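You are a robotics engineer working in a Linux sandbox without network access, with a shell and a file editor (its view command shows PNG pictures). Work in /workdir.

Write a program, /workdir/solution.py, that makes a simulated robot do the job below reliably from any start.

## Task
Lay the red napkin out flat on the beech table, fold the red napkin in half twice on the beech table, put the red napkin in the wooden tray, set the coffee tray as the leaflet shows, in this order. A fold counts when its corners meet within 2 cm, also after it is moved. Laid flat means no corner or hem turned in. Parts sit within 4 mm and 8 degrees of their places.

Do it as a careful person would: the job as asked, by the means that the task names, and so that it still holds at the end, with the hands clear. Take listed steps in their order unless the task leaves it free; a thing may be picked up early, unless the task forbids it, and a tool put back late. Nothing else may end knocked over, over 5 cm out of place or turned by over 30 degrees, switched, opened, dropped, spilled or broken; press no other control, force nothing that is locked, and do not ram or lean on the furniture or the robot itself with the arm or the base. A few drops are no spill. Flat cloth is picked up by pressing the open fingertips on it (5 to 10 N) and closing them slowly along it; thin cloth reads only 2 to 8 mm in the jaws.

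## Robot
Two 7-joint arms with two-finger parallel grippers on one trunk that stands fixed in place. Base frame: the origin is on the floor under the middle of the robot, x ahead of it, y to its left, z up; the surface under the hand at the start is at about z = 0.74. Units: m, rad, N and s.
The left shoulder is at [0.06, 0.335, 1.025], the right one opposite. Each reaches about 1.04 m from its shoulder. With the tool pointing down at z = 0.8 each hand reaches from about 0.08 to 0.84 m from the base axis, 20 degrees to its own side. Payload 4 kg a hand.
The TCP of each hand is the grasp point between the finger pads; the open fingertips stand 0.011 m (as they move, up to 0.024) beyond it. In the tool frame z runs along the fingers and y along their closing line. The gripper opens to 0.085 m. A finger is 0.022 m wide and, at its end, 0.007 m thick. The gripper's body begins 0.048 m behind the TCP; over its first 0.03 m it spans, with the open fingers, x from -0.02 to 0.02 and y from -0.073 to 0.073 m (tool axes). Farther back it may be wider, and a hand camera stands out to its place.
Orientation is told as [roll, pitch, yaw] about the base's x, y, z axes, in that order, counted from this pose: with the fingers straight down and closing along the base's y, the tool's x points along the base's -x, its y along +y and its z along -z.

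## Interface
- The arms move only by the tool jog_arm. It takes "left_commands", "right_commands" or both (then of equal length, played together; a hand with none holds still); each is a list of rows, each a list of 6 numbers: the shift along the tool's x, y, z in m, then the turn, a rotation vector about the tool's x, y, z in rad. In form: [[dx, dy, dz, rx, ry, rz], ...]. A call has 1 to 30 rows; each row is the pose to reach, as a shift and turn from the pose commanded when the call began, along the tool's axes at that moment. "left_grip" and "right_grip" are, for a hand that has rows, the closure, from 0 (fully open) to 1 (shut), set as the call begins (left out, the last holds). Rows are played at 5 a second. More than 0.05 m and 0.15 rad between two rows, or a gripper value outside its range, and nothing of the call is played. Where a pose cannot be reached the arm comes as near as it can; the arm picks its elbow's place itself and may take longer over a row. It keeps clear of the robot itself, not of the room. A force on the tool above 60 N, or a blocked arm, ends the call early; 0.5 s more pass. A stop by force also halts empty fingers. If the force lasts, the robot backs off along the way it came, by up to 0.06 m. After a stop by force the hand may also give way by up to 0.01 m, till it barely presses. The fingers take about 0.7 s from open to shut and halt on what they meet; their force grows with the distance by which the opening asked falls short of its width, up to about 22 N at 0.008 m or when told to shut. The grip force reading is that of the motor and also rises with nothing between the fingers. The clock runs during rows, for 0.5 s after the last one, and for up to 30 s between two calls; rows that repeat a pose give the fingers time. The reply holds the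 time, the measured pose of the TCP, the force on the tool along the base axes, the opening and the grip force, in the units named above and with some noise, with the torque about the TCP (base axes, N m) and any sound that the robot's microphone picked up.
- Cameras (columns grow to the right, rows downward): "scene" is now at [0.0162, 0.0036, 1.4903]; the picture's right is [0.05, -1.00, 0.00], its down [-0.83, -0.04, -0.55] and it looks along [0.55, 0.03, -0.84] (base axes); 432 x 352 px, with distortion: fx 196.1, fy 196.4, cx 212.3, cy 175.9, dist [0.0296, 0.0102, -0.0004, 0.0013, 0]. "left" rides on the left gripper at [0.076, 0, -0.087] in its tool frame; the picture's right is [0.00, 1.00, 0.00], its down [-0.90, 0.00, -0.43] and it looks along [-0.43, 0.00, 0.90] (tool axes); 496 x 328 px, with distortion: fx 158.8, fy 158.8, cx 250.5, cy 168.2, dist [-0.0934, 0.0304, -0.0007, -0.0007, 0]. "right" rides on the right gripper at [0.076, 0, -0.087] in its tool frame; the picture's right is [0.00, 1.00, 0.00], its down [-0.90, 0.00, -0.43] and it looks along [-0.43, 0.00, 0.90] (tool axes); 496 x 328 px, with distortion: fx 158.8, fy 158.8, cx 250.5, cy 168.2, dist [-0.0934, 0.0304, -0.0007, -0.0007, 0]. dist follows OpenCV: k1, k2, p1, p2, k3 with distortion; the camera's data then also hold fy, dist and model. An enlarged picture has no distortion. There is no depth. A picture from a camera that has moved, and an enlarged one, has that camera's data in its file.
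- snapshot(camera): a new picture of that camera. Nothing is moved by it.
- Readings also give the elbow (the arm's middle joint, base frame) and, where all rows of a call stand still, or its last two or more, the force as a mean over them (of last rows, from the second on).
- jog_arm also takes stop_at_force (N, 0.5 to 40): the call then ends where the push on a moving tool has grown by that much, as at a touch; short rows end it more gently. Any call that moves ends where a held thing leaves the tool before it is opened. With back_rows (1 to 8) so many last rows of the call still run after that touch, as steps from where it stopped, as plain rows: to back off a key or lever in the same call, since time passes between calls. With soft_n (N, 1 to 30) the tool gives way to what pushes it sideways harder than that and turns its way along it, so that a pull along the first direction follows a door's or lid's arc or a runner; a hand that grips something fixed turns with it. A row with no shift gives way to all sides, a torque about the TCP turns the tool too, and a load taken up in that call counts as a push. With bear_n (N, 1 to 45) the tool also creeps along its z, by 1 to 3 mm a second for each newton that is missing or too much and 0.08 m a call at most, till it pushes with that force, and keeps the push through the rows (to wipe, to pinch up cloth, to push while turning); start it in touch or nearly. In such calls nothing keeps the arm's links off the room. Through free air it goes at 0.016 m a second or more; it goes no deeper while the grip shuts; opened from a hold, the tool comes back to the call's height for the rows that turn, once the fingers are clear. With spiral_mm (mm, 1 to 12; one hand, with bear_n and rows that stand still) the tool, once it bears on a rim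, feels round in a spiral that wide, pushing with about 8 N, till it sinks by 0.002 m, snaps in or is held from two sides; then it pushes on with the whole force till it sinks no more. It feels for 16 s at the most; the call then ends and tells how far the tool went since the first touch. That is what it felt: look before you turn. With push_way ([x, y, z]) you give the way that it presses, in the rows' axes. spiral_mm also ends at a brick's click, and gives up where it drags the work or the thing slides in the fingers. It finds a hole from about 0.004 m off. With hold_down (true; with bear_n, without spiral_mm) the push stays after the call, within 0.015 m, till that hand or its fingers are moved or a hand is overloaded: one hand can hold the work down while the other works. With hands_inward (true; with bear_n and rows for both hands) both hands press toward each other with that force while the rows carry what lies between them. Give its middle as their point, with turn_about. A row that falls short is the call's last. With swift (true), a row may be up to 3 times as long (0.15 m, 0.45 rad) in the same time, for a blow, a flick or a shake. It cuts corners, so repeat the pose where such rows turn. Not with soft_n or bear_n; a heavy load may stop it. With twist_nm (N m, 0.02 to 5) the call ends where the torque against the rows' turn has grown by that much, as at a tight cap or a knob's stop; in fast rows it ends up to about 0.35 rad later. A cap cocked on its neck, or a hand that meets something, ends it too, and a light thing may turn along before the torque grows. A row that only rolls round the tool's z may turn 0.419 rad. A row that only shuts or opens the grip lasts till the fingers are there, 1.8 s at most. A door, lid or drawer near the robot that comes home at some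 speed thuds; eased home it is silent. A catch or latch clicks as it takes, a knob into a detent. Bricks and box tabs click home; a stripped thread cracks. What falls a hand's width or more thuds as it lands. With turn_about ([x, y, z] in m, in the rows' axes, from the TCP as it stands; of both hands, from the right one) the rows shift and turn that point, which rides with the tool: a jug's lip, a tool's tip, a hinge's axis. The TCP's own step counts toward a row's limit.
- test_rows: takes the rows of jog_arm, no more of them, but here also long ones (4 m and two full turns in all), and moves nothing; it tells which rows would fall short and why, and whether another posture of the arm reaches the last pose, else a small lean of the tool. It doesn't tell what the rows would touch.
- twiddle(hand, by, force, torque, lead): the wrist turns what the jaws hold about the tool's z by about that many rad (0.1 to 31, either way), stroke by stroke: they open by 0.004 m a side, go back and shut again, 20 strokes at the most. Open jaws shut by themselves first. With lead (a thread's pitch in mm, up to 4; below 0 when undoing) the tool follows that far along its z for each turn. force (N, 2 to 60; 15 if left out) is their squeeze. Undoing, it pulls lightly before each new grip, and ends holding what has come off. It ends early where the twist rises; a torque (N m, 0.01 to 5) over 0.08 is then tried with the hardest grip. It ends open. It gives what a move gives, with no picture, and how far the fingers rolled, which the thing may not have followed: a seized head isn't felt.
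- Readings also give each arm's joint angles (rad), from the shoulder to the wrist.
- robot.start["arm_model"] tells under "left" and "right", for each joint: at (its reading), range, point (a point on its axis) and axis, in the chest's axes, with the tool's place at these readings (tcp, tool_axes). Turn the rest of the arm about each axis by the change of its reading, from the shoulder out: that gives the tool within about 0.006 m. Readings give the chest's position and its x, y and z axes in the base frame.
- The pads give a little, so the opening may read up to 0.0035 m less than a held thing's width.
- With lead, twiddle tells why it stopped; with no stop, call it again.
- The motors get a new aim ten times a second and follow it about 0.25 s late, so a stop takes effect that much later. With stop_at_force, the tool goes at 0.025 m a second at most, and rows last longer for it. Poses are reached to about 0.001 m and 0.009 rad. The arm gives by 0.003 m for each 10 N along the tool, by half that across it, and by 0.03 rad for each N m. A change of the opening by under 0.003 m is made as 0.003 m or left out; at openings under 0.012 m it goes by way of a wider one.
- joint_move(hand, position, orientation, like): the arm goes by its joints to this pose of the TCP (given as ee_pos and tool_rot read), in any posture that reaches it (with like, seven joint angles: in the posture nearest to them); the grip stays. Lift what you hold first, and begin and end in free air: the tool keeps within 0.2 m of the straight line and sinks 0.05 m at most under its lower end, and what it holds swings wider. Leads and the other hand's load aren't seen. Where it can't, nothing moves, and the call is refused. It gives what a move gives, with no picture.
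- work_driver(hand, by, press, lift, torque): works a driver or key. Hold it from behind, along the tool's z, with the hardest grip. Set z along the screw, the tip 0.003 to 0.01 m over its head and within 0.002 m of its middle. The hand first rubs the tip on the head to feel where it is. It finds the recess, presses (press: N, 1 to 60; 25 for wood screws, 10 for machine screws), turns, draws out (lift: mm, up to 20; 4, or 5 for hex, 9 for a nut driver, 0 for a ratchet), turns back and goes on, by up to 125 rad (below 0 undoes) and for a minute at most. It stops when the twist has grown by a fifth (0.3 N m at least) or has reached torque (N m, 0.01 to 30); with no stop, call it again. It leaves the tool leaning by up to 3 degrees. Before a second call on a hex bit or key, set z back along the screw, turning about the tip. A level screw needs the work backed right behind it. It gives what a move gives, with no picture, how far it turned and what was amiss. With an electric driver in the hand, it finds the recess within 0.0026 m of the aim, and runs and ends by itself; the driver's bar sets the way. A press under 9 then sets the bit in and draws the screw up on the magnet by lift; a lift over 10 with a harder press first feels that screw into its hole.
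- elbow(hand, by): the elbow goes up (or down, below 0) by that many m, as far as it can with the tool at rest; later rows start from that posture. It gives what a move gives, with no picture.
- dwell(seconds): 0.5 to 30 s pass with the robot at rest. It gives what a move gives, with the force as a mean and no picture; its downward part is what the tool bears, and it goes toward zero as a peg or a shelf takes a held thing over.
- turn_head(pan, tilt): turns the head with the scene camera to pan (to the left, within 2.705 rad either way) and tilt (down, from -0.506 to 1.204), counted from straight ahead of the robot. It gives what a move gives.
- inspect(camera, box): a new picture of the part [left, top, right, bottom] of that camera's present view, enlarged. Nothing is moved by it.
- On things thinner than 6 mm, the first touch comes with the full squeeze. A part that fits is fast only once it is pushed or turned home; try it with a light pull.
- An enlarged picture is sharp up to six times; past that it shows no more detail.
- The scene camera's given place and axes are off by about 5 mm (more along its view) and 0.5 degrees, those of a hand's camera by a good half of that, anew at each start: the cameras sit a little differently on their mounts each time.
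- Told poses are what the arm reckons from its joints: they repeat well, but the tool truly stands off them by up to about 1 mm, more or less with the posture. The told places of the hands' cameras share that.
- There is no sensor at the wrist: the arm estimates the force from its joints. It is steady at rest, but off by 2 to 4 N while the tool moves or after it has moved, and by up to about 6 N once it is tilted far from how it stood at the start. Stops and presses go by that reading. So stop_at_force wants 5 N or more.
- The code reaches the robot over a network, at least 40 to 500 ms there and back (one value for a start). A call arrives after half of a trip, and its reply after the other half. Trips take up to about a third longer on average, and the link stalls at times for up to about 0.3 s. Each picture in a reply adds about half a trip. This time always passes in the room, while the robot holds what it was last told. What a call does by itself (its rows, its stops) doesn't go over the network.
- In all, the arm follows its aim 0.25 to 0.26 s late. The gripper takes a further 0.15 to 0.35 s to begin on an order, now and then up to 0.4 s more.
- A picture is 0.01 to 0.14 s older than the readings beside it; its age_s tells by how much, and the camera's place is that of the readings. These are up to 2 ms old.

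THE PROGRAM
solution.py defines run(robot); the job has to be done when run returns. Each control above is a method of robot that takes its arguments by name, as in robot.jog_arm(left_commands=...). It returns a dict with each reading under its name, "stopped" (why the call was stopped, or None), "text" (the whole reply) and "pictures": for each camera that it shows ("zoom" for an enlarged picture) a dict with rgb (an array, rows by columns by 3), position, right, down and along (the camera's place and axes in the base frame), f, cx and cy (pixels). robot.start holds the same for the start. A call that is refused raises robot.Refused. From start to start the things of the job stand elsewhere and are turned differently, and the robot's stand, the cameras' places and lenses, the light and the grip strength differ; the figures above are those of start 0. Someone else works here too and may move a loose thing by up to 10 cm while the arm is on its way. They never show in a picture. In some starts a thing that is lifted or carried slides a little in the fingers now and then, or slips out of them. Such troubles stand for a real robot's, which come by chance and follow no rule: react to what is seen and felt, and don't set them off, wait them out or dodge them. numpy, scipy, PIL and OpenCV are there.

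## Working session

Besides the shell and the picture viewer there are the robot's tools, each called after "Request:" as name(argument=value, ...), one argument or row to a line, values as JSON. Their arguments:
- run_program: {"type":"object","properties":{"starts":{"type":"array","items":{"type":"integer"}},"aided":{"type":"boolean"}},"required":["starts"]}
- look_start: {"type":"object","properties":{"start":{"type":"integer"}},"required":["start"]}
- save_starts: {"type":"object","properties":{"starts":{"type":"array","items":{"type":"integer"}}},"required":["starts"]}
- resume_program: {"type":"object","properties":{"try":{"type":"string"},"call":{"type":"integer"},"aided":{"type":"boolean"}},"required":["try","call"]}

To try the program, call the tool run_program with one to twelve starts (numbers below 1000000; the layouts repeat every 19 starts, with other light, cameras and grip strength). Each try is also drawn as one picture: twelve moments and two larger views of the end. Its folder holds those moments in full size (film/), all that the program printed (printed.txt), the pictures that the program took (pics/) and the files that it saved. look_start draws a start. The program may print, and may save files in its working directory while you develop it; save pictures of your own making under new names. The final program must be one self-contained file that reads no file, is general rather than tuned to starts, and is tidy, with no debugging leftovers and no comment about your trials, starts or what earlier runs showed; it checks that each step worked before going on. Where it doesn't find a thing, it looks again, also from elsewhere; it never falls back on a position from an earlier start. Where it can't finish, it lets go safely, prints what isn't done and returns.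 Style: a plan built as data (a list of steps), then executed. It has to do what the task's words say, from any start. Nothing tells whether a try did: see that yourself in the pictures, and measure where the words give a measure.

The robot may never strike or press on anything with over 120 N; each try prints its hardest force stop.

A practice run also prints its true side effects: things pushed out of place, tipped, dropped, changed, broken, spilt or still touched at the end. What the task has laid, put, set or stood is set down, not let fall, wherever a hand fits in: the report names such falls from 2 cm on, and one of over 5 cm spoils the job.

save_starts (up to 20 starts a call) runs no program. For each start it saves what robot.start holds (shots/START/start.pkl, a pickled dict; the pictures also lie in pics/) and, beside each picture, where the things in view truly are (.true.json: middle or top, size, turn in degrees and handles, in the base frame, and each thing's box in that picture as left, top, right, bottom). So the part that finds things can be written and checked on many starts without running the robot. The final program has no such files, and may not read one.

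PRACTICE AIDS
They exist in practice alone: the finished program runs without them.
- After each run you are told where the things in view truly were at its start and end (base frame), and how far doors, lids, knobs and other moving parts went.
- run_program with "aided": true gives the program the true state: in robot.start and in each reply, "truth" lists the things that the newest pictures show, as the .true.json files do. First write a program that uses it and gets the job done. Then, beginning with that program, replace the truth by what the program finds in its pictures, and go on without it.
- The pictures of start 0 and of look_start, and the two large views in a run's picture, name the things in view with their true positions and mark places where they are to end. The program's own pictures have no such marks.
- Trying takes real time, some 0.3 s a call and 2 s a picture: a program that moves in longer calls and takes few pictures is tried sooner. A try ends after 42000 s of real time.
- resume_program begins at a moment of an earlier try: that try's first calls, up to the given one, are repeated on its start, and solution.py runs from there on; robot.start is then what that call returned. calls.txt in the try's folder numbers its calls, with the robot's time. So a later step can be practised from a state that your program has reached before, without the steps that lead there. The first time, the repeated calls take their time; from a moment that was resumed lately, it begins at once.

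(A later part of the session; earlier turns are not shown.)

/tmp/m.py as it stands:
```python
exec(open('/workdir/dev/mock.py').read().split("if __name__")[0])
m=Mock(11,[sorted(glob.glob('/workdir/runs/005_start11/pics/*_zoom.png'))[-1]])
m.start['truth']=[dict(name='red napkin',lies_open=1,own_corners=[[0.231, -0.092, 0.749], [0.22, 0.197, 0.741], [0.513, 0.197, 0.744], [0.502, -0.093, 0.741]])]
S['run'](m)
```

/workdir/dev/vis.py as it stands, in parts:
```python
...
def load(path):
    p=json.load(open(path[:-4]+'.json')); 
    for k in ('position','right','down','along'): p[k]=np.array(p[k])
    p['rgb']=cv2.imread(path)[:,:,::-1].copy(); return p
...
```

```bash
cd /workdir; cat src/30_clothvis.py; cat src/40_flatten.py
```

```text
# ---------------------------------------------------------------- seeing the napkin

NAPKIN = 0.30
CHECK_PERIOD = 0.03425
STRIPE_WIDTH = 0.0145
FIRST_STRIPE = (0.006, 0.020)   # from a hem to the middle of its first red stripe: two hems of each kind


def stripes(distance, first):
    off = np.abs(wrap(distance - first, CHECK_PERIOD))
    return np.clip((STRIPE_WIDTH / 2 - off) / 0.004 + 0.5, 0, 1)


def gingham(across, along):
    """Redness of the check pattern where these two stripe profiles cross."""
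    return (0.17 * np.add.outer(across, along) + 0.34 * np.outer(across, along)).astype(np.float32)


class Corner:
    """A true corner of the napkin, lying open on the table."""

    def __init__(self, xy, inward, kinds, score, index):
        self.xy, self.inward, self.score, self.index = xy, inward, score, index
        self.parity = sum(kinds) % 2    # neighbouring corners differ in this


class Cloth:
    """The napkin's outline in a top view, with the hems and corners that its pattern confirms."""

    def __init__(self, view, allowed):
        self.view = view
        usable = view.seen & allowed
        tint = view.yellow - 0.2 * view.red
        wood = (tint > np.percentile(tint[usable], 90) - 0.13) & usable
        wood_tint, wood_red = np.median(tint[wood]), np.median(view.red[wood])
        bright = view.rgb[..., 0] > 0.3 * np.median(view.rgb[..., 0][wood])
        checks = (view.red > wood_red + 0.45) & (tint < wood_tint - 0.1) & bright & usable
        mask = (tint < wood_tint - 0.125) & (view.red > wood_red - 0.55) & bright & usable
        mask = ndimage.binary_opening(mask | checks, np.ones((3, 3)))
        labels, count = ndimage.label(mask)
        votes = np.bincount(labels[checks], minlength=count + 1)
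        votes[0] = 0
        self.found = votes.max() * view.step ** 2 > 1.5e-4
        if not self.found:
            return
        self.mask = ndimage.binary_fill_holes(labels == votes.argmax())
        self.area = self.mask.sum() * view.step ** 2
        self.middle = view.xy[self.mask].mean(axis=0)
        self.redness = (1 - np.exp(-view.red)).astype(np.float32)
        self._trace_outline(usable)
        self.hem = self._hem_scores() > 0.72
        self.corners = self._find_corners()

    def _trace_outline(self, usable):
        """Outline points 1 mm apart, counterclockwise, with their inward normals."""
        contours = cv2.findContours(self.mask.astype(np.uint8), cv2.RETR_EXTERNAL, cv2.CHAIN_APPROX_NONE)[0]
        points = self.view.place(max(contours, key=len)[:, 0])
        points = ndimage.gaussian_filter1d(points, 1.0, axis=0, mode="wrap")
        if cv2.contourArea(points.astype(np.float32), True) < 0:
            points = points[::-1]
        points = np.vstack([points, points[:1]])
        run = np.concatenate([[0], np.cumsum(length(np.diff(points, axis=0)))])
        even = np.arange(0, run[-1], 0.001)
        self.outline = np.stack([np.interp(even, run, points[:, k]) for k in (0, 1)], axis=1)
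        tangent = ndimage.gaussian_filter1d(self.outline, 6, axis=0, order=1, mode="wrap")
        self.normal = turned(tangent / length(tangent)[:, None], np.pi / 2)
        self.cut = self.view.at(ndimage.binary_erosion(usable, iterations=3), self.outline) < 0.5

    def _hem_scores(self):
        """For each outline point, how well the pattern beside it fits a hem rather than a fold."""
        depth, along = np.arange(2, 31) * 0.001, np.arange(-18, 19) * 0.001
        strip = self.view.at(self.redness, self.outline[:, None] + self.normal[:, None] * depth[:, None])
        strip = np.pad(strip, ((18, 18), (0, 0)), mode="wrap")
        scores = [cv2.matchTemplate(strip, gingham(stripes(along, phase), stripes(depth, first)),
                                    cv2.TM_CCOEFF_NORMED)[:, 0]
                  for first in FIRST_STRIPE for phase in np.arange(16) * CHECK_PERIOD / 16]
        return np.where(self.cut, 0, np.max(scores, axis=0))

    def _find_corners(self):
        outline, count = self.outline, len(self.outline)
        ahead, behind = np.roll(outline, -15, axis=0) - outline, np.roll(outline, 15, axis=0) - outline
        angle = (np.arctan2(behind[:, 1], behind[:, 0]) - np.arctan2(ahead[:, 1], ahead[:, 0])) % (2 * np.pi)
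        sharpest = (angle == ndimage.minimum_filter1d(angle, 21, mode="wrap")) & (angle < 2.2) & ~self.cut
        depth = np.arange(2, 36) * 0.001
        corners = []
        for index in np.flatnonzero(sharpest):
            legs = []
            for sense in (1, -1):
                points = outline[(index + sense * np.arange(4, 28)) % count]
                axis = np.linalg.svd(points - points.mean(axis=0), full_matrices=False)[2][0]
                legs.append((points.mean(axis=0), axis * np.sign(axis @ (points[-1] - points[0]))))
            (a, u), (b, v) = legs
            if abs(u @ v) > 0.55:
                continue
            xy = a + u * np.linalg.solve(np.column_stack([u, -v]), b - a)[0]
            if length(xy - outline[index]) > 0.006:
                continue
            patch = self.view.at(self.redness, xy + depth[:, None, None] * u + depth[None, :, None] * v)
            score, kinds = max(
                (correlation(patch, gingham(stripes(depth, FIRST_STRIPE[i]), stripes(depth, FIRST_STRIPE[j]))), (i, j))
                for i in (0, 1) for j in (0, 1))
            if score > 0.72:
                corners.append(Corner(xy, direction(u + v), kinds, score, index))
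        return corners

    def hem_runs(self):
        """Stretches of the outline that are one hem, as (first index, number of points)."""
        count = len(self.outline)
        hem = ndimage.minimum_filter1d(ndimage.maximum_filter1d(self.hem, 25, mode="wrap"), 25, mode="wrap")
        for corner in self.corners:
            hem[(corner.index + np.arange(-30, 31)) % count] = True
        bend = np.sum(np.roll(self.normal, 9, axis=0) * np.roll(self.normal, -9, axis=0), axis=1)
        for corner in self.corners:
            bend[(corner.index + np.arange(-22, 23)) % count] = 1
        hem &= bend > 0.8
        hem[[corner.index for corner in self.corners]] = False
        starts = np.flatnonzero(hem & ~np.roll(hem, 1))
        return [(int(first), int(np.argmin(np.roll(hem, -first)))) for first in starts]


# ---------------------------------------------------------------- handling the napkin

PINCH_GAP = 0.03
PINCH_FORCE = 7
CORNER_SPAN = 0.247      # between the hands when they hold one hem taut by its corners
HANG_Z = 1.10


class Pinch:
    """A place on the napkin's outline to take it by. The pinched ridge runs inward from there."""

    def __init__(self, edge, inward, kind):
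        self.edge, self.inward, self.kind = edge, inward, kind
        self.spot = edge + inward * {"corner": 0.024, "hem": 0.016, "fold": 0.02}[kind]

    def found_in(self, cloth):
        """The same place in another picture of the napkin, if that shows it."""
        corners = [corner for corner in cloth.corners if length(corner.xy - self.edge) < 0.02]
        if corners and self.kind == "corner":
            return Pinch(corners[0].xy, corners[0].inward, self.kind)
        away = length(cloth.outline - self.edge) + cloth.cut + (cloth.normal @ self.inward < 0.3)
        if away.min() > 0.025:
            return None
        near = cloth.outline[away < away.min() + 0.008]
        edge = cloth.outline[away.argmin()] if self.kind == "hem" else near[np.argmin(near @ self.inward)]
        return Pinch(edge, self.inward, self.kind)


def see_cloth(job, picture, low, high):
    room, view = job.room, TopView(picture, low, high)
    allowed = room.on_table(view.xy, 0.002) & (room.clearance(view.xy) > 0.004)
    return Cloth(view, allowed & (view.xy[..., 0] < room.back(view.xy[..., 1]) - 0.006))


def look_at_napkin(job):
    """The napkin as the scene camera shows it, with the hands out of the way."""
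    room = job.room
    job.park_beside_strip()
    right, left = room.free_sides()
    for margin in (0.02, 0.25):
        low = (room.front - 0.01, right - margin)
        high = (max(room.back(right), room.back(left)), left + margin)
        picture = job.rig.enlarge("scene", at_height([low, high, (low[0], high[1]), (high[0], low[1])], TABLE_Z))
        cloth = see_cloth(job, picture, low, high)
        if cloth.found:
            return cloth
    raise StepFailed("the napkin is not to be seen")


def camera_place(tool):
    return tool[:2] - 0.08 * unit(tool[5])


def crowding(room, tools):
    """How badly these poses crowd each other, the leaflet, or the arms' reach."""
    cost = 0.0
    for hand, tool in tools.items():
        camera = camera_place(tool)
        cost += 1.0 * (not yaw_allowed(hand, tool, tool[5])) + 10 * max(camera[0] + 0.02 - room.back(camera[1]), 0)
        cost += 10 * max(WRIST_NEAREST - wrist_reach(hand, leaned_into_reach(hand, tool)), 0)
    if len(tools) == 2:
        left, right = ([tool[:2], camera_place(tool)] for tool in tools.values())
        cost += 10 * max(0.16 - min(length(a - b) for a in left for b in right), 0)
    return cost


def wrist_yaws(room, starts, ends):
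    """The turns by half a circle that suit each hand best at both its poses."""
    def cost(turns):
        first, last = ({hand: tools[hand] + [0, 0, 0, 0, 0, turn] for hand, turn in zip(tools, turns)}
                       for tools in (starts, ends))
        winding = sum(abs(SIDE[hand] * tool[5] - 1.8) for hand, tool in first.items())
        return crowding(room, first) + crowding(room, last) + 0.01 * winding
    turns = min(itertools.product(np.pi * np.arange(-2, 3), repeat=len(starts)), key=cost)
    return dict(zip(starts, turns)), cost(turns)


def take(job, pinches, yaws):
    """Pinch the napkin at these places. Returns them as seen from near, or None if it has been moved."""
    rig = job.rig

    def poses(z):
        return {hand: leaned_pinch(hand, pinch.spot, z, yaws[hand]) for hand, pinch in pinches.items()}

    hover = poses(HOVER_Z)
    rig.dash({hand: [pose(tool[:2], 0.95, tool[5]), tool] for hand, tool in hover.items()},
             dict.fromkeys(pinches, PINCH_GAP))
    pinches = dict(pinches)
    for hand, pinch in pinches.items():
        cloth = see_cloth(job, rig.snapshot(hand), pinch.spot - 0.065, pinch.spot + 0.065)
        pinches[hand] = pinch.found_in(cloth) if cloth.found else None
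    if None in pinches.values():
        return None
    rig.move(poses(TABLE_Z + fingertip(PINCH_GAP) + 0.004), speed=0.15)
    slack = dict.fromkeys(pinches, np.zeros(2))
    if len(pinches) == 2:
        line = direction(pinches["left"].spot - pinches["right"].spot)
        slack = {hand: -SIDE[hand] * line * PINCH_GAP / 2 * abs(line @ unit(yaws[hand] + np.pi / 2)) for hand in HANDS}
    rig.move({hand: [rig.aim[hand]] * 3 + [shifted(rig.aim[hand], xy=slack[hand])] for hand in pinches},
             speed=0.04, bear_n=PINCH_FORCE)
    rig.stay(pinches, gap=0.0, rows=4, bear_n=PINCH_FORCE)
    return pinches


def leaned_pinch(hand, spot, z, yaw):
    """The pose that brings the fingertips over this spot, leaning if the arm's reach asks for it."""
    upright = pose(spot, z, yaw)
    tool = leaned_into_reach(hand, upright)
    tool[:3] += 0.024 * (axes_of(upright)[:, 2] - axes_of(tool)[:, 2])
    tool[2] += 0.011 * abs(tool[4])
    return tool


def let_go(job, hands):
    """Open the fingers while they rest on the cloth, which smooths the pinched ridge out again."""
    rig = job.rig
    rig.stay(hands, rows=2, bear_n=4)
    rig.stay(hands, gap=PINCH_GAP + 0.004, rows=3, bear_n=4)
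    rig.move({hand: shifted(rig.aim[hand], 0.06) for hand in hands}, speed=0.12)


# ---------------------------------------------------------------- laying the napkin flat

def lies_flat(cloth):
    """Whether the outline is the whole square, with no corner or hem turned in."""
    (x, y), sides, angle = cv2.minAreaRect((1000 * cloth.outline).astype(np.float32))
    box = Box((x / 1000, y / 1000), np.radians(angle), np.array(sides) / 1000)
    missing = max(length(cloth.outline - corner).min() for corner in box.corners())
    return cloth.area > 0.94 * NAPKIN ** 2 and missing < 0.02 and cloth.hem.mean() > 0.7


def choose_pinches(room, cloth):
    """The most promising places to lift the napkin by: two corners, the ends of a hem, or its far ends."""
    def free(pinch):
        return (room.on_table(pinch.spot, 0.015) and room.clearance(pinch.spot) > 0.03
                and pinch.spot[0] < room.back(pinch.spot[1]) - 0.04)

    count = len(cloth.outline)
    sure = [corner for corner in cloth.corners if corner.score > 0.8]
    at_corner = {corner.index: Pinch(corner.xy, corner.inward, "corner") for corner in sure}
    options = [(2 + a.score + b.score + length(a.xy - b.xy), at_corner[a.index], at_corner[b.index])
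               for a, b in itertools.combinations(sure, 2) if a.parity != b.parity]
    for first, number in cloth.hem_runs():
        ends = []
        for end, sense in ((first - 1, 1), (first + number, -1)):
            inside = (end + sense * np.arange(20, max(number // 2, 21), 10)) % count
            places = [at_corner[end % count]] if end % count in at_corner else []
            places += [Pinch(cloth.outline[i], cloth.normal[i], "hem") for i in inside]
            ends += [pinch for pinch in places if free(pinch)][:1]
        if len(ends) == 2:
            corners = sum(pinch.kind == "corner" for pinch in ends)
            options.append((1 + corners ** 2 + 4 * length(ends[0].spot - ends[1].spot), *ends))
    rim = [Pinch(cloth.outline[i], direction(cloth.outline[i - 22] + cloth.outline[(i + 22) % count]
                                             - 2 * cloth.outline[i] + 0.01 * cloth.normal[i]), "fold")
           for i in range(0, count, 6) if not cloth.cut[i]]
    rim = [pinch for pinch in rim + list(at_corner.values())
           if free(pinch) and cloth.view.at(cloth.mask, pinch.spot) > 0.5]
    options += [(length(a.edge - b.edge) + 0.04 * [a.kind, b.kind].count("corner"), a, b)
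                for a, b in itertools.combinations(rim, 2)]
    options = [(value, a, b) for value, a, b in options if length(a.spot - b.spot) > 0.15 and free(a) and free(b)]
    if options:
        return list(max(options, key=lambda option: option[0])[1:])
    if not rim:
        raise StepFailed("no part of the napkin lies free")
    return [max(rim, key=lambda pinch: length(pinch.edge - cloth.middle) + 0.04 * (pinch.kind == "corner"))]


class Spread:
    """One go at spreading the napkin: lift it, pull it taut between the hands, and draw it over the table."""

    def __init__(self, job, cloth, pinches):
        self.job = job
        right, left = job.room.free_sides()
        self.y = float(np.clip(0.0, right + 0.21, left - 0.21))
        self.widest = min(0.38, 2 * min(self.y - right, left - self.y) - 0.06)
        self.far = min(job.room.back(self.y + 0.17), job.room.back(self.y - 0.17))
        self.by_corners = [pinch.kind for pinch in pinches] == ["corner"] * 2
        holds = [dict(zip(HANDS, pair)) for pair in (pinches, pinches[::-1])]
        if len(pinches) == 1:
            holds = [{hand: pinches[0]} for hand in HANDS]
        plans = [self._plan(cloth, hold) for hold in holds]
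        _, self.pinches, self.turn, self.way, self.yaws = min(plans, key=lambda plan: plan[0])

    def _plan(self, cloth, pinches):
        """What it costs to take the napkin so, how far it is turned, and which way it is drawn."""
        room = self.job.room
        middle = np.mean([pinch.spot for pinch in pinches.values()], axis=0)
        turn, way, span = 0.0, 1, 0.0
        if len(pinches) == 2:
            line = pinches["left"].spot - pinches["right"].spot
            turn, span = wrap(np.pi / 2 - heading(line)), CORNER_SPAN
            if self.by_corners and turned(cloth.middle - middle, turn)[0] > 0:
                way = -1
        starts = {hand: pose(pinch.spot, 0.77, heading(pinch.inward)) for hand, pinch in pinches.items()}
        ends = {hand: pose((self._end(way), self.y + SIDE[hand] * span / 2), 0.77, tool[5] + turn)
                for hand, tool in starts.items()}
        turns, cost = wrist_yaws(room, starts, ends)
        cost += 2 * max(abs(turn) - 1.75, 0) + 0.05 * abs(turn) + 0.1 * (way < 0)
        return cost, pinches, turn, way, {hand: starts[hand][5] + turns[hand] for hand in pinches}

    def _end(self, way):
        return min(self.far - 0.06, self.job.room.front + 0.36) if way > 0 else self.job.room.front + 0.04

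    def _poses(self, middle, z, span, turn_left=0.0):
        """Both hands about this middle, with so much of the turn still to go."""
        line = unit(np.pi / 2 - turn_left)
        return {hand: leaned_into_reach(hand, pose(middle + SIDE[hand] * line * span / 2, z,
                                                   self.yaws[hand] + self.turn - turn_left)) for hand in self.pinches}

    def _carry(self, waypoints, **options):
        """Follow the waypoints to their end, also if the cloth leaves a hand on the way."""
        rig = self.job.rig
        if not rig.move({hand: [tools[hand] for tools in waypoints] for hand in self.pinches}, **options):
            rig.move(waypoints[-1], **options)

    def _span(self):
        rig = self.job.rig
        return length(rig.aim["left"][:2] - rig.aim["right"][:2]) if len(self.pinches) == 2 else 0.0

    def run(self):
        rig, room = self.job.rig, self.job.room
        if take(self.job, self.pinches, self.yaws) is None:
            return
        span, start = self._span(), np.mean([rig.aim[hand][:2] for hand in self.pinches], axis=0)
        above = np.array([room.front + 0.03 if self.way > 0 else self.far - 0.04, self.y])
        lift = [(0.0, 0.82), (0.25, 0.92), (0.5, 1.0), (0.75, 1.06), (1.0, HANG_Z)]
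        self._carry([self._poses(start + part * (above - start), z, span, (1 - part) * self.turn) for part, z in lift])
        kinds = {pinch.kind for pinch in self.pinches.values()}
        widest = CORNER_SPAN if self.by_corners else self.widest if "fold" in kinds else span + 0.01
        if span and widest > span + 0.012:
            taut = not rig.move(self._poses(above, HANG_Z, widest), stop_at_force=5)
            widest = self._span() - 0.015 * taut
        span = min(widest, span + 1.0) if span else 0.0
        end, low = self._end(self.way), TABLE_Z + fingertip(0.0) + 0.003
        if self.way > 0:
            path = [(room.front - 0.025, 1.06), (room.front - 0.025, 0.94), (room.front + 0.11, 0.82),
                    (end - 0.04, 0.785), (end, low)]
        else:
            path = [(above[0] + part * (end - above[0]), z)
                    for part, z in ((0, 1.07), (0.15, 1.035), (0.45, 0.95), (0.75, 0.85), (0.92, 0.79), (1, low))]
        self._carry([self._poses(np.array([x, self.y]), z, span) for x, z in path], speed=0.18)
        let_go(self.job, list(self.pinches))


def flatten(job):
    for _ in range(SPREADS):
        cloth = look_at_napkin(job)
        if lies_flat(cloth):
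            return
        Spread(job, cloth, choose_pinches(job.room, cloth)).run()
    raise StepFailed("the napkin would not lie flat")
```

```bash
cd /workdir; cat dev/cal.py; cat dev/wrap.py; cat dev/mk.sh; cat dev/t.py; cat dev/k2.py; cat dev/k.py
```

```text
exec(open('/workdir/dev/k.py').read())
R0={'saucer':((-0.064,0.0),0.027),'tumbler':((0.042,0.036),0.022),'dish':((0.086,-0.024),0.021),'bottle':((0.016,-0.044),0.016)}
def ring_centre(P,xy,r,z=0.745,reach=0.012,step=0.0005):
    v=TopView(P,xy-r-reach-0.004,xy+r+reach+0.004,step,z)
    im=np.log(v.rgb[...,:2].sum(2)); e=np.maximum(cv2.morphologyEx(im,cv2.MORPH_BLACKHAT,np.ones((9,9),np.uint8)),0)
    e=e/(e+0.05)
    n=int((r+0.004)/step); rr=length(np.moveaxis(np.mgrid[-n:n+1,-n:n+1],0,-1))*step-r
    k=np.exp(-(rr/0.0008)**2); k2=np.exp(-(rr/0.002)**2); k=k/k.sum()-k2/k2.sum()
    resp=cv2.matchTemplate(e.astype(np.float32),k.astype(np.float32),cv2.TM_CCORR)
    resp=cv2.resize(resp,None,fx=4,fy=4,interpolation=cv2.INTER_CUBIC)
    _,sc,_,px=cv2.minMaxLoc(resp); return v.place((np.array(px)+0.5)/4-0.5+n),sc
def corrected(P,tool,e):
    Q=Picture.__new__(Picture); Q.__dict__.update(P.__dict__); F=axes_of(tool)
    Q.position=P.position+F@e[:3]; Q.axes=P.axes@Rotation.from_rotvec(F@e[3:]).as_matrix().T; return Q
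if __name__=='__main__':
    D=[]
    for s in STARTS:
        obs=[]
        for n in ('T0z','T1z','T2z'):
            P,T,tool=loadk(s,n); C=T['copper coffee tray']; B=Box(C['centre'][:2],np.radians(C['yaw']),(1,1))
            f=[ring_centre(P,B.place(c),r) for c,r in R0.values()]
            obs.append((P,tool,P.project(at_height([a for a,b in f],0.745)),[round(b,2) for a,b in f]))
        D.append((s,B,obs))
    L0=np.array([c for c,r in R0.values()])
    def res(x):
        L=x[:8].reshape(4,2); z=x[8]; out=[]
        for i,(s,B,obs) in enumerate(D):
            y=x[9+9*i:18+9*i]; BB=Box(B.centre+y[:2],B.yaw+y[2],(1,1))
            for P,tool,px,_ in obs: out.append(((corrected(P,tool,y[3:]).project(at_height(BB.place(L),z))-px)/0.4).ravel())
            out.append(y/[0.0007,0.0007,0.005,0.003,0.003,0.003,0.005,0.005,0.005])
        return np.concatenate(out)
    x0=np.r_[L0.ravel(),0.745,np.zeros(9*len(D))]
    o=least_squares(res,x0,x_scale=1e-3); x=o.x
    print('rings',np.round(x[:8].reshape(4,2)*1000,1),x[8]); rs=o.fun.reshape(len(D),-1)
    cal={}
    for i,(s,B,obs) in enumerate(D):
        y=x[9+9*i:18+9*i]; cal[s]=y; print(s,np.round(y[:2]*1000,1),round(np.degrees(y[2]),2),np.round(y[3:6]*1000,1),np.round(np.degrees(y[6:]),2),'rms px',round(0.4*rs[i,:24].std(),2),[o_[3] for o_ in obs])
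    pickle.dump(cal,open('/workdir/dev/cal.pkl','wb'))

    for k,(c,r) in R0.items():
        P,T,tool=loadk(9,'T0z'); C=T['copper coffee tray']; B=Box(C['centre'][:2],np.radians(C['yaw']),(1,1))
        print(k,[(round(r+d,4),round(ring_centre(P,B.place(c),r+d)[1],2)) for d in np.arange(-0.0012,0.0013,0.0004)])


# ================================================================ development harness
import time as _time, pickle as _pickle, traceback as _tb
_LOG=open('log.txt','a')
def log(*a): print(' '.join(map(str,a)).replace(', ',',').replace('-0.0,','0,').replace('0.0,','0,').replace('[0.','[.').replace(',0.',',.').replace('-0.','-.'),file=_LOG,flush=True)
def r3(v,n=3): return np.round(np.asarray(v,float),n).tolist()
TRUTH={}
class Spy:
    def __init__(s,robot):
        s.r=robot; s.Refused=robot.Refused; s.n=0; s.start=robot.start; s.note(s.start)
        if 'left_ee_pos' not in s.start: s.start=s.dwell(seconds=0.5)
    def note(s,o):
        for t in (o.get('truth') or []): TRUTH[t['name']]=t
    def __getattr__(s,name):
        f=getattr(s.r,name)
        def call(**k):
            t=_time.time(); o=f(**k); s.n+=1; s.note(o)
            if name in('snapshot','inspect'): log('#%d'%s.n,name,k.get('camera')); return o
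            hs=[h for h in HANDS if h+'_commands' in k or k.get('hand')==h]
            opts={a:b for a,b in k.items() if not a.endswith('commands') and a not in('like',)}
            log('#%d'%s.n,name[:4],len(k.get(hs[0]+'_commands',[])) if hs else '',{a:(round(b,2) if isinstance(b,float) else b) for a,b in opts.items()},'t',o.get('time'),o.get('stopped') or '',
                *['%s %s %s F%s gap %s q%s'%(h[0].upper(),r3(o[h+'_ee_pos']),r3(o[h+'_tool_rot'],2),r3(o[h+'_contact_force'],0),o[h+'_finger_gap'],r3(o[h+'_joint angles'],1)) for h in hs if h+'_ee_pos' in o])
            ex=[l for l in o['text'].split('\n') if l and not l.startswith(('left_','right_','time','chest','head','left joints','right joints'))]
            if ex: log('    ',ex)
            return o
        return call
def ip(p): return tuple(int(round(float(v))) for v in p)
_PIC=[0]; _LAST={}
def save_cloth(c,tag,pinches=()):
    n=TRUTH.get('red napkin'); o=draw_cloth(c,n and n['own_corners'],'%s %s'%(tag,n['lies_open'] if n else ''))
    for p in pinches: cv2.line(o,ip(c.view.pixel(p.edge)),ip(c.view.pixel(p.spot)),(0,255,0),3)
    cv2.imwrite('top_%s.png'%tag,o)
_look=look_at_napkin
def look_at_napkin(job):
    c=_look(job); _PIC[0]+=1; _LAST['tag']='%02d'%_PIC[0]; n=TRUTH.get('red napkin') or {}
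    log('LOOK',_LAST['tag'],'call',job.rig.robot.n,'t',job.rig.reply['time'],'area %.3f hem %.2f'%(c.area/0.09,c.hem.mean()),'corners',[(r3(k.xy),round(k.score,2),k.parity) for k in c.corners],'TRUE',n.get('lies_open'),n.get('top_z'),n.get('own_corners'))
    save_cloth(c,_LAST['tag']); _LAST['cloth']=c; return c
_take=take
def take(job,pinches,yaws,*a,**k):
    log('TAKE',{h:(p.kind,r3(p.spot),round(np.degrees(heading(p.inward))),round(np.degrees(yaws[h]))) for h,p in pinches.items()})
    if 'cloth' in _LAST: save_cloth(_LAST['cloth'],_LAST['tag'],pinches.values())
    o=_take(job,pinches,yaws,*a,**k)
    log('TOOK',o and {h:r3(p.spot-pinches[h].spot) for h,p in o.items()}); return o
#!/bin/bash
# mk.sh experiment.py
cd /workdir; cat src/*.py dev/wrap.py dev/draw.py "$1" > solution.py; python3 -m py_compile solution.py && python3 -m pyflakes solution.py 2>/dev/null | grep -v redefinition | head
import sys,json,glob,pickle,os,importlib.util,time
import numpy as np,cv2
def build(*parts):
    ns={}
    exec(compile(''.join(open(f).read() for f in sorted(glob.glob('/workdir/src/*.py'))),'sol','exec'),ns); return ns
globals().update(build())
def loadpic(path):
    p=json.load(open(path[:-4]+'.json')); p['rgb']=cv2.imread(path)[:,:,::-1].copy(); return Picture(p)
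def grid(ims,cols,out='/tmp/m0.png',scale=1):
    H=max(i.shape[0] for i in ims);W=max(i.shape[1] for i in ims); rows=(len(ims)+cols-1)//cols
    M=np.zeros((rows*H,cols*W,3),np.uint8)
    for k,i in enumerate(ims):
        r,c=divmod(k,cols); M[r*H:r*H+i.shape[0],c*W:c*W+i.shape[1]]=i
    if scale!=1: M=cv2.resize(M,None,fx=scale,fy=scale,interpolation=cv2.INTER_AREA)
    cv2.imwrite(out,M)
exec(open('/workdir/dev/draw.py').read())
def picmap(d):
    """log call number -> picture file"""
    ns=[int(l.split()[0][1:]) for l in open(d+'/log.txt') if l.startswith('#') and l.split()[1] in('snapshot','inspect')]
    fs=[f for f in sorted(glob.glob(d+'/pics/*.png')) if not f.split('/')[-1].startswith('000')]
    return dict(zip(ns,fs[-len(ns):] if len(fs)>len(ns) else fs))
__name__='x'
exec(open('/workdir/dev/cal.py').read())
CAL=pickle.load(open('/workdir/dev/cal.pkl','rb'))
def loadc(s,n):
    P,T,tool=loadk(s,n); return corrected(P,tool,CAL[s][3:]),T,tool
FULL={'saucer':'coffee saucer','cup':'guest cup','tumbler':'small water tumbler','dish':'brass sweet dish','lid':'domed dish lid','bottle':'lemon cologne bottle'}
def circle(c,r,z,n=72):
    a=np.linspace(0,2*np.pi,n,endpoint=False); return np.c_[c[0]+r*np.cos(a),c[1]+r*np.sin(a),np.full(n,z)]
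def section(P,c,step=0.0002,half=0.055,top=0.095):
    """picture drawn on the vertical plane through the axis, facing the camera, with a grid"""
    d=direction(np.array(c[:2])-P.position[:2]); u=np.array([d[1],-d[0]])
    a=np.arange(-half,half,step); b=np.arange(top,-0.015,-step); A,Bz=np.meshgrid(a,b)
    im=np.ascontiguousarray(sample(P.rgb,P.project(np.dstack([c[0]+A*u[0],c[1]+A*u[1],0.744+Bz])))[...,::-1])
    for k in range(-5,6):
        for j in range(0,10): cv2.circle(im,ip(((k*0.01+half)/step,(top-j*0.01)/step)),1,(0,0,255) if k and j else (255,0,255),-1)
    return im
class Edges:
    def __init__(self,picture,blur=1.0,noise=0.008):
        self.picture=picture
        image=cv2.GaussianBlur(np.log(picture.rgb.astype(np.float32)+20),(0,0),blur)
        gy,gx=np.gradient(image,axis=(0,1))
        xx,yy,xy=(cv2.GaussianBlur((a*b).sum(axis=2),(0,0),blur) for a,b in((gx,gx),(gy,gy),(gx,gy)))
        self.field=np.dstack([yy-xx,-2*xy])/(xx+yy+(noise/blur)**2)[...,None]
    def support(self,points,tangents):
        px=self.picture.project(points); d=self.picture.project(points+1e-4*tangents)-px
        a=2*np.arctan2(d[...,1],d[...,0]); f=sample(self.field.astype(np.float32),px)
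        return (f[...,0]*np.cos(a)+f[...,1]*np.sin(a))*self.picture.holds(px)
def ctang(n=72):
    a=np.linspace(0,2*np.pi,n,endpoint=False); return np.c_[-np.sin(a),np.cos(a),np.zeros(n)]
def true_foot(T,k):
    t=T[FULL[k]]; y=np.radians(t['yaw']); return np.r_[t['centre'][:2]-0.010*unit(y)*(k=="cup"),t['foot_top_z'][0]],y
exec(open('/workdir/dev/t.py').read())
def loadk(s,name,run='007'):
    d,T,tool=pickle.load(open(f'/workdir/runs/{run}_start{s}/pic_{name}.pkl','rb')); P=Picture.__new__(Picture); P.__dict__.update(d); return P,T,tool
def bgr(P): return np.ascontiguousarray(P.rgb[...,::-1])
STARTS=[0,1,2,3,5,8,9,10,11,15,16,18]
def frame_view(P,B,z,half,step):
    a=np.arange(-half[0],half[0],step); b=np.arange(half[1],-half[1],-step)
    L=np.stack(np.meshgrid(a,b),-1); return np.ascontiguousarray(sample(P.rgb,P.project(at_height(B.place(L),z)))[...,::-1])
```

```bash
cd /workdir; cat dev/mock.py; cat dev/m.py; cat dev/draw.py; cat dev/e3.py; cat dev/v.sh; cat dev/show.sh
```

```text
"""kinematic mock with planar pictures: catches exceptions, row limits and reach faults"""
import sys,os,json,glob,pickle,random,numpy as np,cv2
from scipy.spatial.transform import Rotation as Rot
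os.makedirs('/tmp/mock',exist_ok=True); os.chdir('/tmp/mock'); open('log.txt','w').close()
S={}; exec(compile(open('/workdir/solution.py').read(),'/workdir/solution.py','exec'),S)
def loadp(path):
    p=json.load(open(path[:-4]+'.json')); p['rgb']=cv2.imread(path)[:,:,::-1].copy(); return p
class Refused(Exception): pass
class Mock:
    Refused=Refused
    def __init__(s,n,naps):
        s.start=pickle.load(open(f'/workdir/shots/{n}/start.pkl','rb')); s.st=dict(s.start); s.naps=naps; s.k=0
        s.T={t['name']:t for t in json.load(open(f'/workdir/shots/{n}/pics/000_scene.true.json'))['things']}
        s.v=S['TopView'](S['Picture'](s.start['pictures']['scene']),(0,-0.9),(1,0.9),0.001,0.748)
        s.bg=(s.v.rgb-4).copy(); W=s.T['wooden tray']; s.wm=S['Box'](W['centre'][:2],np.radians(W['yaw']),(0.26,0.26)).outside_by(s.v.xy)<0
        s.sprite=s.bg[s.wm]; s.wood=np.median(s.bg[(s.v.xy[...,0]>0.28)&(s.v.xy[...,0]<0.6)&(abs(s.v.xy[...,1])<0.5)],0)
        s.bg[s.wm]=s.wood; s.bg[np.linalg.norm(s.v.xy-s.T['red napkin']['centre'][:2],axis=-1)<0.15]=s.wood
        s.ws=np.zeros(2); s.hold=False; s.t=0
        s.pose={h:(np.array(s.st[h+'_ee_pos']),S['axes_of'](np.r_[0,0,0,s.st[h+'_tool_rot']])) for h in('left','right')}
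    def world(s):
        im=s.bg.copy(); r,c=np.nonzero(s.wm); im[r-int(s.ws[0]*1000),c-int(s.ws[1]*1000)]=s.sprite
        f=s.naps[s.k%len(s.naps)]; v=S['TopView'](S['Picture'](loadp(f)),(0.2,-0.2),(0.6,0.3)); c=S['Cloth'](v,v.xy[...,0]>0)
        r,q=np.nonzero(c.mask); d=(c.middle-[0.40,0.03])*1000; w=np.median(v.rgb[~c.mask],0)
        im[r+400+int(d[0]),q+600+int(d[1])]=(v.rgb[c.mask]-4)*s.wood/w
        return np.clip(im,0,255).astype(np.uint8)
    def reply(s):
        o=dict(s.st,stopped=None,text='',time=round(s.t,1)); o.pop('pictures',None)
        for h,(p,R) in s.pose.items(): o[h+'_ee_pos']=p.tolist(); o[h+'_tool_rot']=Rot.from_matrix(R@np.diag([-1,1,-1.])).as_euler('xyz').tolist()
        return o
    def jog_arm(s,**k):
        m=3 if k.get('swift') else 1
        assert not(k.get('swift') and 'bear_n' in k)
        for h in('left','right'):
            if h+'_commands' not in k: continue
            rows=np.array(k[h+'_commands']); assert 1<=len(rows)<=30; p,R=s.pose[h]; prev=np.zeros(6)
            for r in rows:
                assert np.linalg.norm(r[:3]-prev[:3])<=0.05*m,(r,prev); assert (Rot.from_rotvec(prev[3:]).inv()*Rot.from_rotvec(r[3:])).magnitude()<=0.15*m,(r,prev); prev=r
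                q=p+R@r[:3]; w=q-0.31*(R@Rot.from_rotvec(r[3:]).as_matrix())[:,2]; d=np.linalg.norm(w-[0.06,0.335*S['SIDE'][h],1.025])
                if not 0.245<d<0.72: print('reach',h,q.round(3),round(d,3))
            if h+'_grip' in k:
                g=0.085*(1-k[h+'_grip']); was=s.st[h+'_finger_gap']; s.hold=h=='left' and g==0 and was>0.045
                if g>0.02 and 0<was<0.002 and h=='left': s.k+=1
                s.st[h+'_finger_gap']=max(g,0.006 if s.hold else 0.0015)
            if s.hold and h=='left': s.ws+=(R@rows[-1,:3])[:2]
            s.pose[h]=(p+R@rows[-1,:3],R@Rot.from_rotvec(rows[-1,3:]).as_matrix())
        s.t+=len(rows)/5+0.7; return s.reply()
    def cam(s,c):
        d=dict(s.start['pictures'][c]); d['dist']=None
        if c!='scene':
            p,R=s.pose[c]; d.update(position=p+R@[.076,0,-.087],right=R@[0,1,0],down=R@[-.903,0,-.43],along=R@[-.43,0,.903])
        d['fy']=d['f']; return d
    def render(s,d,W,H):
        u,v=np.meshgrid(np.arange(W),np.arange(H)); ray=((u-d['cx'])/d['f'])[...,None]*d['right']+((v-d['cy'])/d['f'])[...,None]*d['down']+np.array(d['along'])
        X=d['position']+ray*((0.744-d['position'][2])/np.minimum(ray[...,2:],-1e-3))
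        d['rgb']=S['sample'](cv2.GaussianBlur(s.world(),(0,0),0.8),s.v.pixel(X[...,:2])); return d
    def snapshot(s,camera):
        d=s.cam(camera); H,W=d['rgb'].shape[:2]; return dict(s.reply(),pictures={camera:s.render(d,W,H)})
    def inspect(s,camera,box):
        d=s.cam(camera); H,W=d['rgb'].shape[:2]; k=min(W/(box[2]-box[0]),H/(box[3]-box[1]))
        d.update(f=d['f']*k,fy=d['f']*k,cx=(d['cx']-box[0])*k,cy=(d['cy']-box[1])*k)
        return dict(s.reply(),pictures={'zoom':s.render(d,int(k*(box[2]-box[0])),int(k*(box[3]-box[1])))})
    def turn_head(s,**k): return s.reply()
    def dwell(s,**k): return s.reply()
    def joint_move(s,hand,position,orientation,like=None):
        s.pose[hand]=(np.array(position),S['axes_of'](np.r_[0,0,0,orientation])); s.st[hand+'_joint angles']=like; return s.reply()
if __name__=='__main__':
    n=int(sys.argv[1]); naps=[sorted(glob.glob(f'/workdir/runs/{a}/pics/*_zoom.png'))[int(b)] for a,b in (x.split(':') for x in sys.argv[2:])]
    S['run'](Mock(n,naps))
import sys; sys.path.insert(0,'/workdir/dev')
import mock,glob,numpy as np
naps=[sorted(glob.glob('/workdir/runs/005_start11/pics/*_zoom.png'))[-1]]
m=mock.Mock(11,naps); m.t=float(sys.argv[1]); m.start['time']=m.t
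m.T['red napkin']['own_corners']=[[.284,-.116,.75],[.284,.178,.75],[.283,.181,.75],[.282,-.111,.75]]
mock.S['TRUTH'].update(m.T); mock.S['run'](m)
def ip(p): return tuple(int(round(float(v))) for v in p)
def draw_cloth(c,truth=None,label=''):
    v=c.view; o=np.clip(v.rgb[...,::-1]-4,0,255).astype(np.uint8).copy()
    if c.found:
        px=v.pixel(c.outline); n=len(px)
        cv2.polylines(o,[px.round().astype(np.int32)],True,(60,60,60),1)
        for a,m in c.hem_runs():
            if m>25: cv2.polylines(o,[(px-v.pixel(c.outline+c.normal*0.003)+px)[(a+np.arange(m))%n].round().astype(np.int32)],False,(255,80,0),2)
        for k in c.corners:
            cv2.circle(o,ip(v.pixel(k.xy)),9,(255,0,255) if k.parity else (0,255,255),2); cv2.putText(o,'%d'%(100*k.score),ip(v.pixel(k.xy-k.inward*0.025)+[-8,4]),0,0.45,(0,0,0),1)
    if truth is not None:
        for i,q in enumerate(truth): cv2.putText(o,str(i),ip(v.pixel(np.array(q[:2]))+[-5,5]),0,0.55,(0,150,0),2)
    cv2.putText(o,label,(2,14),0,0.55,(0,0,0),2)
    return o
SPREADS=5
def run(robot):
    job=Job(Spy(robot))
    try:
        survey(job); log('ROOM',job.room.front,job.room.left,{n:(r3(b.centre),round(np.degrees(b.yaw))) for n,b in job.room.things.items()},job.rig.offset['scene'])
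        make_room(job); log('SIDES',job.room.free_sides())
        flatten(job); print('flat')
    except StepFailed as e:
        print(e); look_at_napkin(job)
    except Exception: log(_tb.format_exc()); print(_tb.format_exc()[-300:])
#!/bin/bash
cd /workdir; (echo "$2"; cat $1) > /tmp/v.py; dev/mk.sh /tmp/v.py
#!/bin/bash
cd /workdir/runs/$1; date; grep -v "snapshot\|inspect\|START\|END" log.txt | sed 's/ q\[[^]]*\]//g' | cut -c1-${2:-200}; python3 ../../dev/mont.py /tmp/m0.png 4 0.8 $(ls top_E*.png top_C*.png 2>/dev/null | sort -r -t_ -k2.1,2.1 -s)
```

```bash
cd /workdir; python3 -c "
import json
for t in json.load(open('shots/0/pics/000_scene.true.json'))['things']: print(t)
print([k for k in json.load(open('shots/0/pics/000_scene.true.json'))])
"; ls runs/007_start0 runs/007_start0/pics | head -80; cat dev/e4.py; cat dev/tp3.py
```

```text
{'name': 'red napkin', 'centre': [0.348, 0.021, 0.762], 'corners': [[0.426, -0.014, 0.764], [0.424, 0.062, 0.763], [0.229, 0.039, 0.75], [0.225, -0.015, 0.753]], 'top_z': 0.807, 'own_corners': [[0.337, 0.018, 0.741], [0.433, 0.04, 0.741], [0.354, 0.007, 0.788], [0.227, 0.003, 0.741]], 'lies_open': 0.21, 'box': [199, 187, 227, 240]}
{'name': 'beech table', 'top': [0.6, 0.03, 0.74], 'size': [1.23, 0.79], 'yaw': -90.0}
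{'name': 'wooden tray inside', 'top': [0.395, 0.237, 0.745], 'size': [0.226, 0.226], 'yaw': -120.0}
{'name': 'copper coffee tray', 'centre': [0.305, -0.269, 0.745], 'size': [0.25, 0.15, 0.011], 'yaw': -94.0, 'tilt': 0, 'foot_top_z': [0.74, 0.751], 'box': [254, 203, 322, 246]}
{'name': 'coffee saucer', 'centre': [0.54, -0.227, 0.754], 'size': [0.092, 0.092, 0.02], 'yaw': -78.0, 'tilt': 0, 'foot_top_z': [0.744, 0.764], 'box': [259, 162, 280, 179]}
{'name': 'small water tumbler', 'centre': [0.441, -0.219, 0.78], 'size': [0.05, 0.048, 0.072], 'yaw': -78.0, 'tilt': 0, 'foot_top_z': [0.744, 0.816], 'box': [265, 177, 280, 196]}
{'name': 'brass sweet dish', 'centre': [0.462, -0.298, 0.757], 'size': [0.054, 0.054, 0.027], 'yaw': -78.0, 'tilt': 0, 'foot_top_z': [0.744, 0.771], 'box': [282, 180, 296, 192]}
{'name': 'lemon cologne bottle', 'centre': [0.493, -0.353, 0.784], 'size': [0.03, 0.03, 0.08], 'yaw': -78.0, 'tilt': 0, 'foot_top_z': [0.744, 0.824], 'box': [296, 171, 308, 185]}
{'name': 'guest cup', 'centre': [0.577, -0.352, 0.772], 'size': [0.073, 0.057, 0.055], 'yaw': -78.0, 'tilt': 0, 'foot_top_z': [0.744, 0.799], 'box': [288, 155, 306, 171]}
{'name': 'domed dish lid', 'centre': [0.486, -0.415, 0.767], 'size': [0.055, 0.055, 0.046], 'yaw': -78.0, 'tilt': 0, 'foot_top_z': [0.744, 0.79], 'box': [308, 178, 321, 189]}
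{'name': 'crockery tray', 'centre': [0.52, -0.305, 0.744], 'size': [0.27, 0.19, 0.009], 'yaw': -78.0, 'tilt': 0, 'foot_top_z': [0.74, 0.749], 'box': [253, 157, 324, 200]}
{'name': 'wooden tray', 'centre': [0.395, 0.237, 0.754], 'size': [0.24, 0.24, 0.028], 'yaw': -120.0, 'tilt': 0, 'foot_top_z': [0.74, 0.768], 'box': [120, 163, 201, 235]}
{'name': 'coffee tray leaflet', 'centre': [0.74, -0.052, 0.873], 'size': [0.42, 0.193, 0.265], 'yaw': -82.0, 'tilt': 0, 'foot_top_z': [0.74, 1.005], 'box': [186, 83, 283, 157]}
['time_s', 'things']
runs/007_start0:
calls.txt
film
film.png
log.txt
pic_K0.pkl
pic_K0z.pkl
pic_K1.pkl
pic_K1z.pkl
pic_T0.pkl
pic_T0z.pkl
pic_T1.pkl
pic_T1z.pkl
pic_T2.pkl
pic_T2z.pkl
pic_bottle.pkl
pic_cup.pkl
pic_dish.pkl
pic_lid.pkl
pic_saucer.pkl
pic_side.pkl
pic_side_dish.pkl
pic_side_lid.pkl
pic_side_saucer.pkl
pic_tumbler.pkl
pics
printed.txt
solution.py

runs/007_start0/pics:
000_left.json
000_left.png
000_right.json
000_right.png
000_scene.json
000_scene.png
003_scene.json
003_scene.png
005_left.json
005_left.png
006_scene.json
006_scene.png
009_right.json
009_right.png
010_zoom.json
010_zoom.png
013_right.json
013_right.png
014_zoom.json
014_zoom.png
016_right.json
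016_right.png
017_zoom.json
017_zoom.png
019_right.json
019_right.png
020_zoom.json
020_zoom.png
024_right.json
024_right.png
025_zoom.json
025_zoom.png
028_right.json
028_right.png
029_zoom.json
029_zoom.png
031_right.json
031_right.png
032_zoom.json
032_zoom.png
034_right.json
034_right.png
035_zoom.json
035_zoom.png
037_right.json
037_right.png
038_zoom.json
038_zoom.png
041_right.json
041_right.png
SPREADS=5
def corners_true():
    return np.array(TRUTH['red napkin']['own_corners'])[:,:2]
def close_up(job,hands,tag):
    rig=job.rig
    for h in hands:
        rig.snapshot(h); t=rig.aim[h]; p=t[:3]+0.02*axes_of(t)[:,2]
        P=rig.enlarge(h,p+0.045*np.array([(1,1,0),(1,-1,0),(-1,1,0),(-1,-1,0)]))
        cv2.imwrite('top_%s%s.png'%(tag,h[0]),P.rgb[...,::-1])
def far_pinch(job,par,g):
    rig=job.rig; C=corners_true(); far=np.argsort(-C[:,0])[:2]; far=far[np.argsort(-C[far,1])]
    u=direction(C[far[1]]-C[far[0]]); v=turned(u,-np.pi/2); spots={}; yaws={}
    for h,i in zip(HANDS,far):
        uu=u*SIDE[h]; a,b=0.015,g/2+0.005
        spots[h]=C[i]+(uu*a+v*b if par else uu*b+v*a)
        yaws[h]=wrap(heading(u)+np.pi/2)+(SIDE[h]*np.pi/2 if par else 0)
    rig.dash({h:[pose(spots[h],0.95,yaws[h]),pose(spots[h],0.82,yaws[h])] for h in HANDS},dict.fromkeys(HANDS,g))
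    rig.move({h:pose(spots[h],TABLE_Z+fingertip(g)+0.004,yaws[h]) for h in HANDS},speed=0.15)
    sl={h:(0*u if par else u*SIDE[h]*g/2) for h in HANDS}
    rig.move({h:[rig.aim[h]]*3+[shifted(rig.aim[h],xy=sl[h])] for h in HANDS},speed=0.04,bear_n=7)
    rig.stay(HANDS,gap=0.0,rows=4,bear_n=7)
    return u,v,sl
def run(robot):
    job=Job(Spy(robot)); rig=job.rig
    try:
        job.room=Room(rig.snapshot('scene')); look_at_napkin(job)
        for tag,par,g in (('A',True,0.03),('B',False,0.03)):
            u,v,sl=far_pinch(job,par,g); base={h:rig.aim[h].copy() for h in HANDS}
            close_up(job,HANDS,tag+'0')
            rig.move({h:shifted(base[h],0.12,v*0.06) for h in HANDS}); close_up(job,HANDS,tag+'1')
            rig.move({h:[shifted(base[h],0.02,-v*0.005),shifted(base[h],0.003,-v*0.005)] for h in HANDS},speed=0.15)
            rig.stay(HANDS,rows=2,bear_n=4); rig.stay(HANDS,gap=g+0.004,rows=3,bear_n=4)
            if not par: rig.move({h:shifted(rig.aim[h],xy=-sl[h]*1.2) for h in HANDS},speed=0.04,bear_n=4)
            close_up(job,HANDS,tag+'2')
            rig.move({h:shifted(rig.aim[h],0.06) for h in HANDS},speed=0.12)
            look_at_napkin(job)
        C=corners_true(); near=np.argsort(C[:,0])[:2]; near=near[np.argsort(-C[near,1])]
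        u,v,sl=far_pinch(job,True,0.03); base={h:rig.aim[h].copy() for h in HANDS}
        goal={h:C[i]+u*SIDE[h]*0.015-v*0.005 for h,i in zip(HANDS,near)}
        path={h:[leaned_pinch(h,base[h][:2]+(goal[h]-base[h][:2])*f,0.766+z,base[h][5]) for f,z in ((0.05,0.04),(0.25,0.09),(0.5,0.11),(0.75,0.085),(0.93,0.04),(1,0.012))] for h in HANDS}
        rig.move(path,speed=0.15,rest=1); close_up(job,HANDS,'F0')
        rig.stay(HANDS,gap=0.03,rows=3); close_up(job,HANDS,'F1')
        rig.move({h:shifted(rig.aim[h],0.06) for h in HANDS},speed=0.12); close_up(job,HANDS,'F2')
        look_at_napkin(job)
    except Exception: log(_tb.format_exc()); print(_tb.format_exc()[-300:])
exec(open('/workdir/dev/k2.py').read())
for s in STARTS:
    o=[]; t0=time.time()
    for n in ('T0z','T1z','T2z','T0','T2','K0'):
        P,T,tool=loadc(s,n); C=T['copper coffee tray']; y=CAL[s]; B=Box(C['centre'][:2]+y[:2],np.radians(C['yaw'])+y[2],(0.25,0.15))
        b,sc=tray_in(View(P,1.2 if 'z' in n else 0.8),Box(B.centre+(0.03,-0.06),B.yaw+0.1,B.size),0.11)
        o.append('%s %.2f %4.1f %4.1f %4.1f'%(n,sc,*(1000*B.local(b.centre)),np.degrees(b.yaw-B.yaw)))
    print(s,' | '.join(o),round(time.time()-t0))
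```

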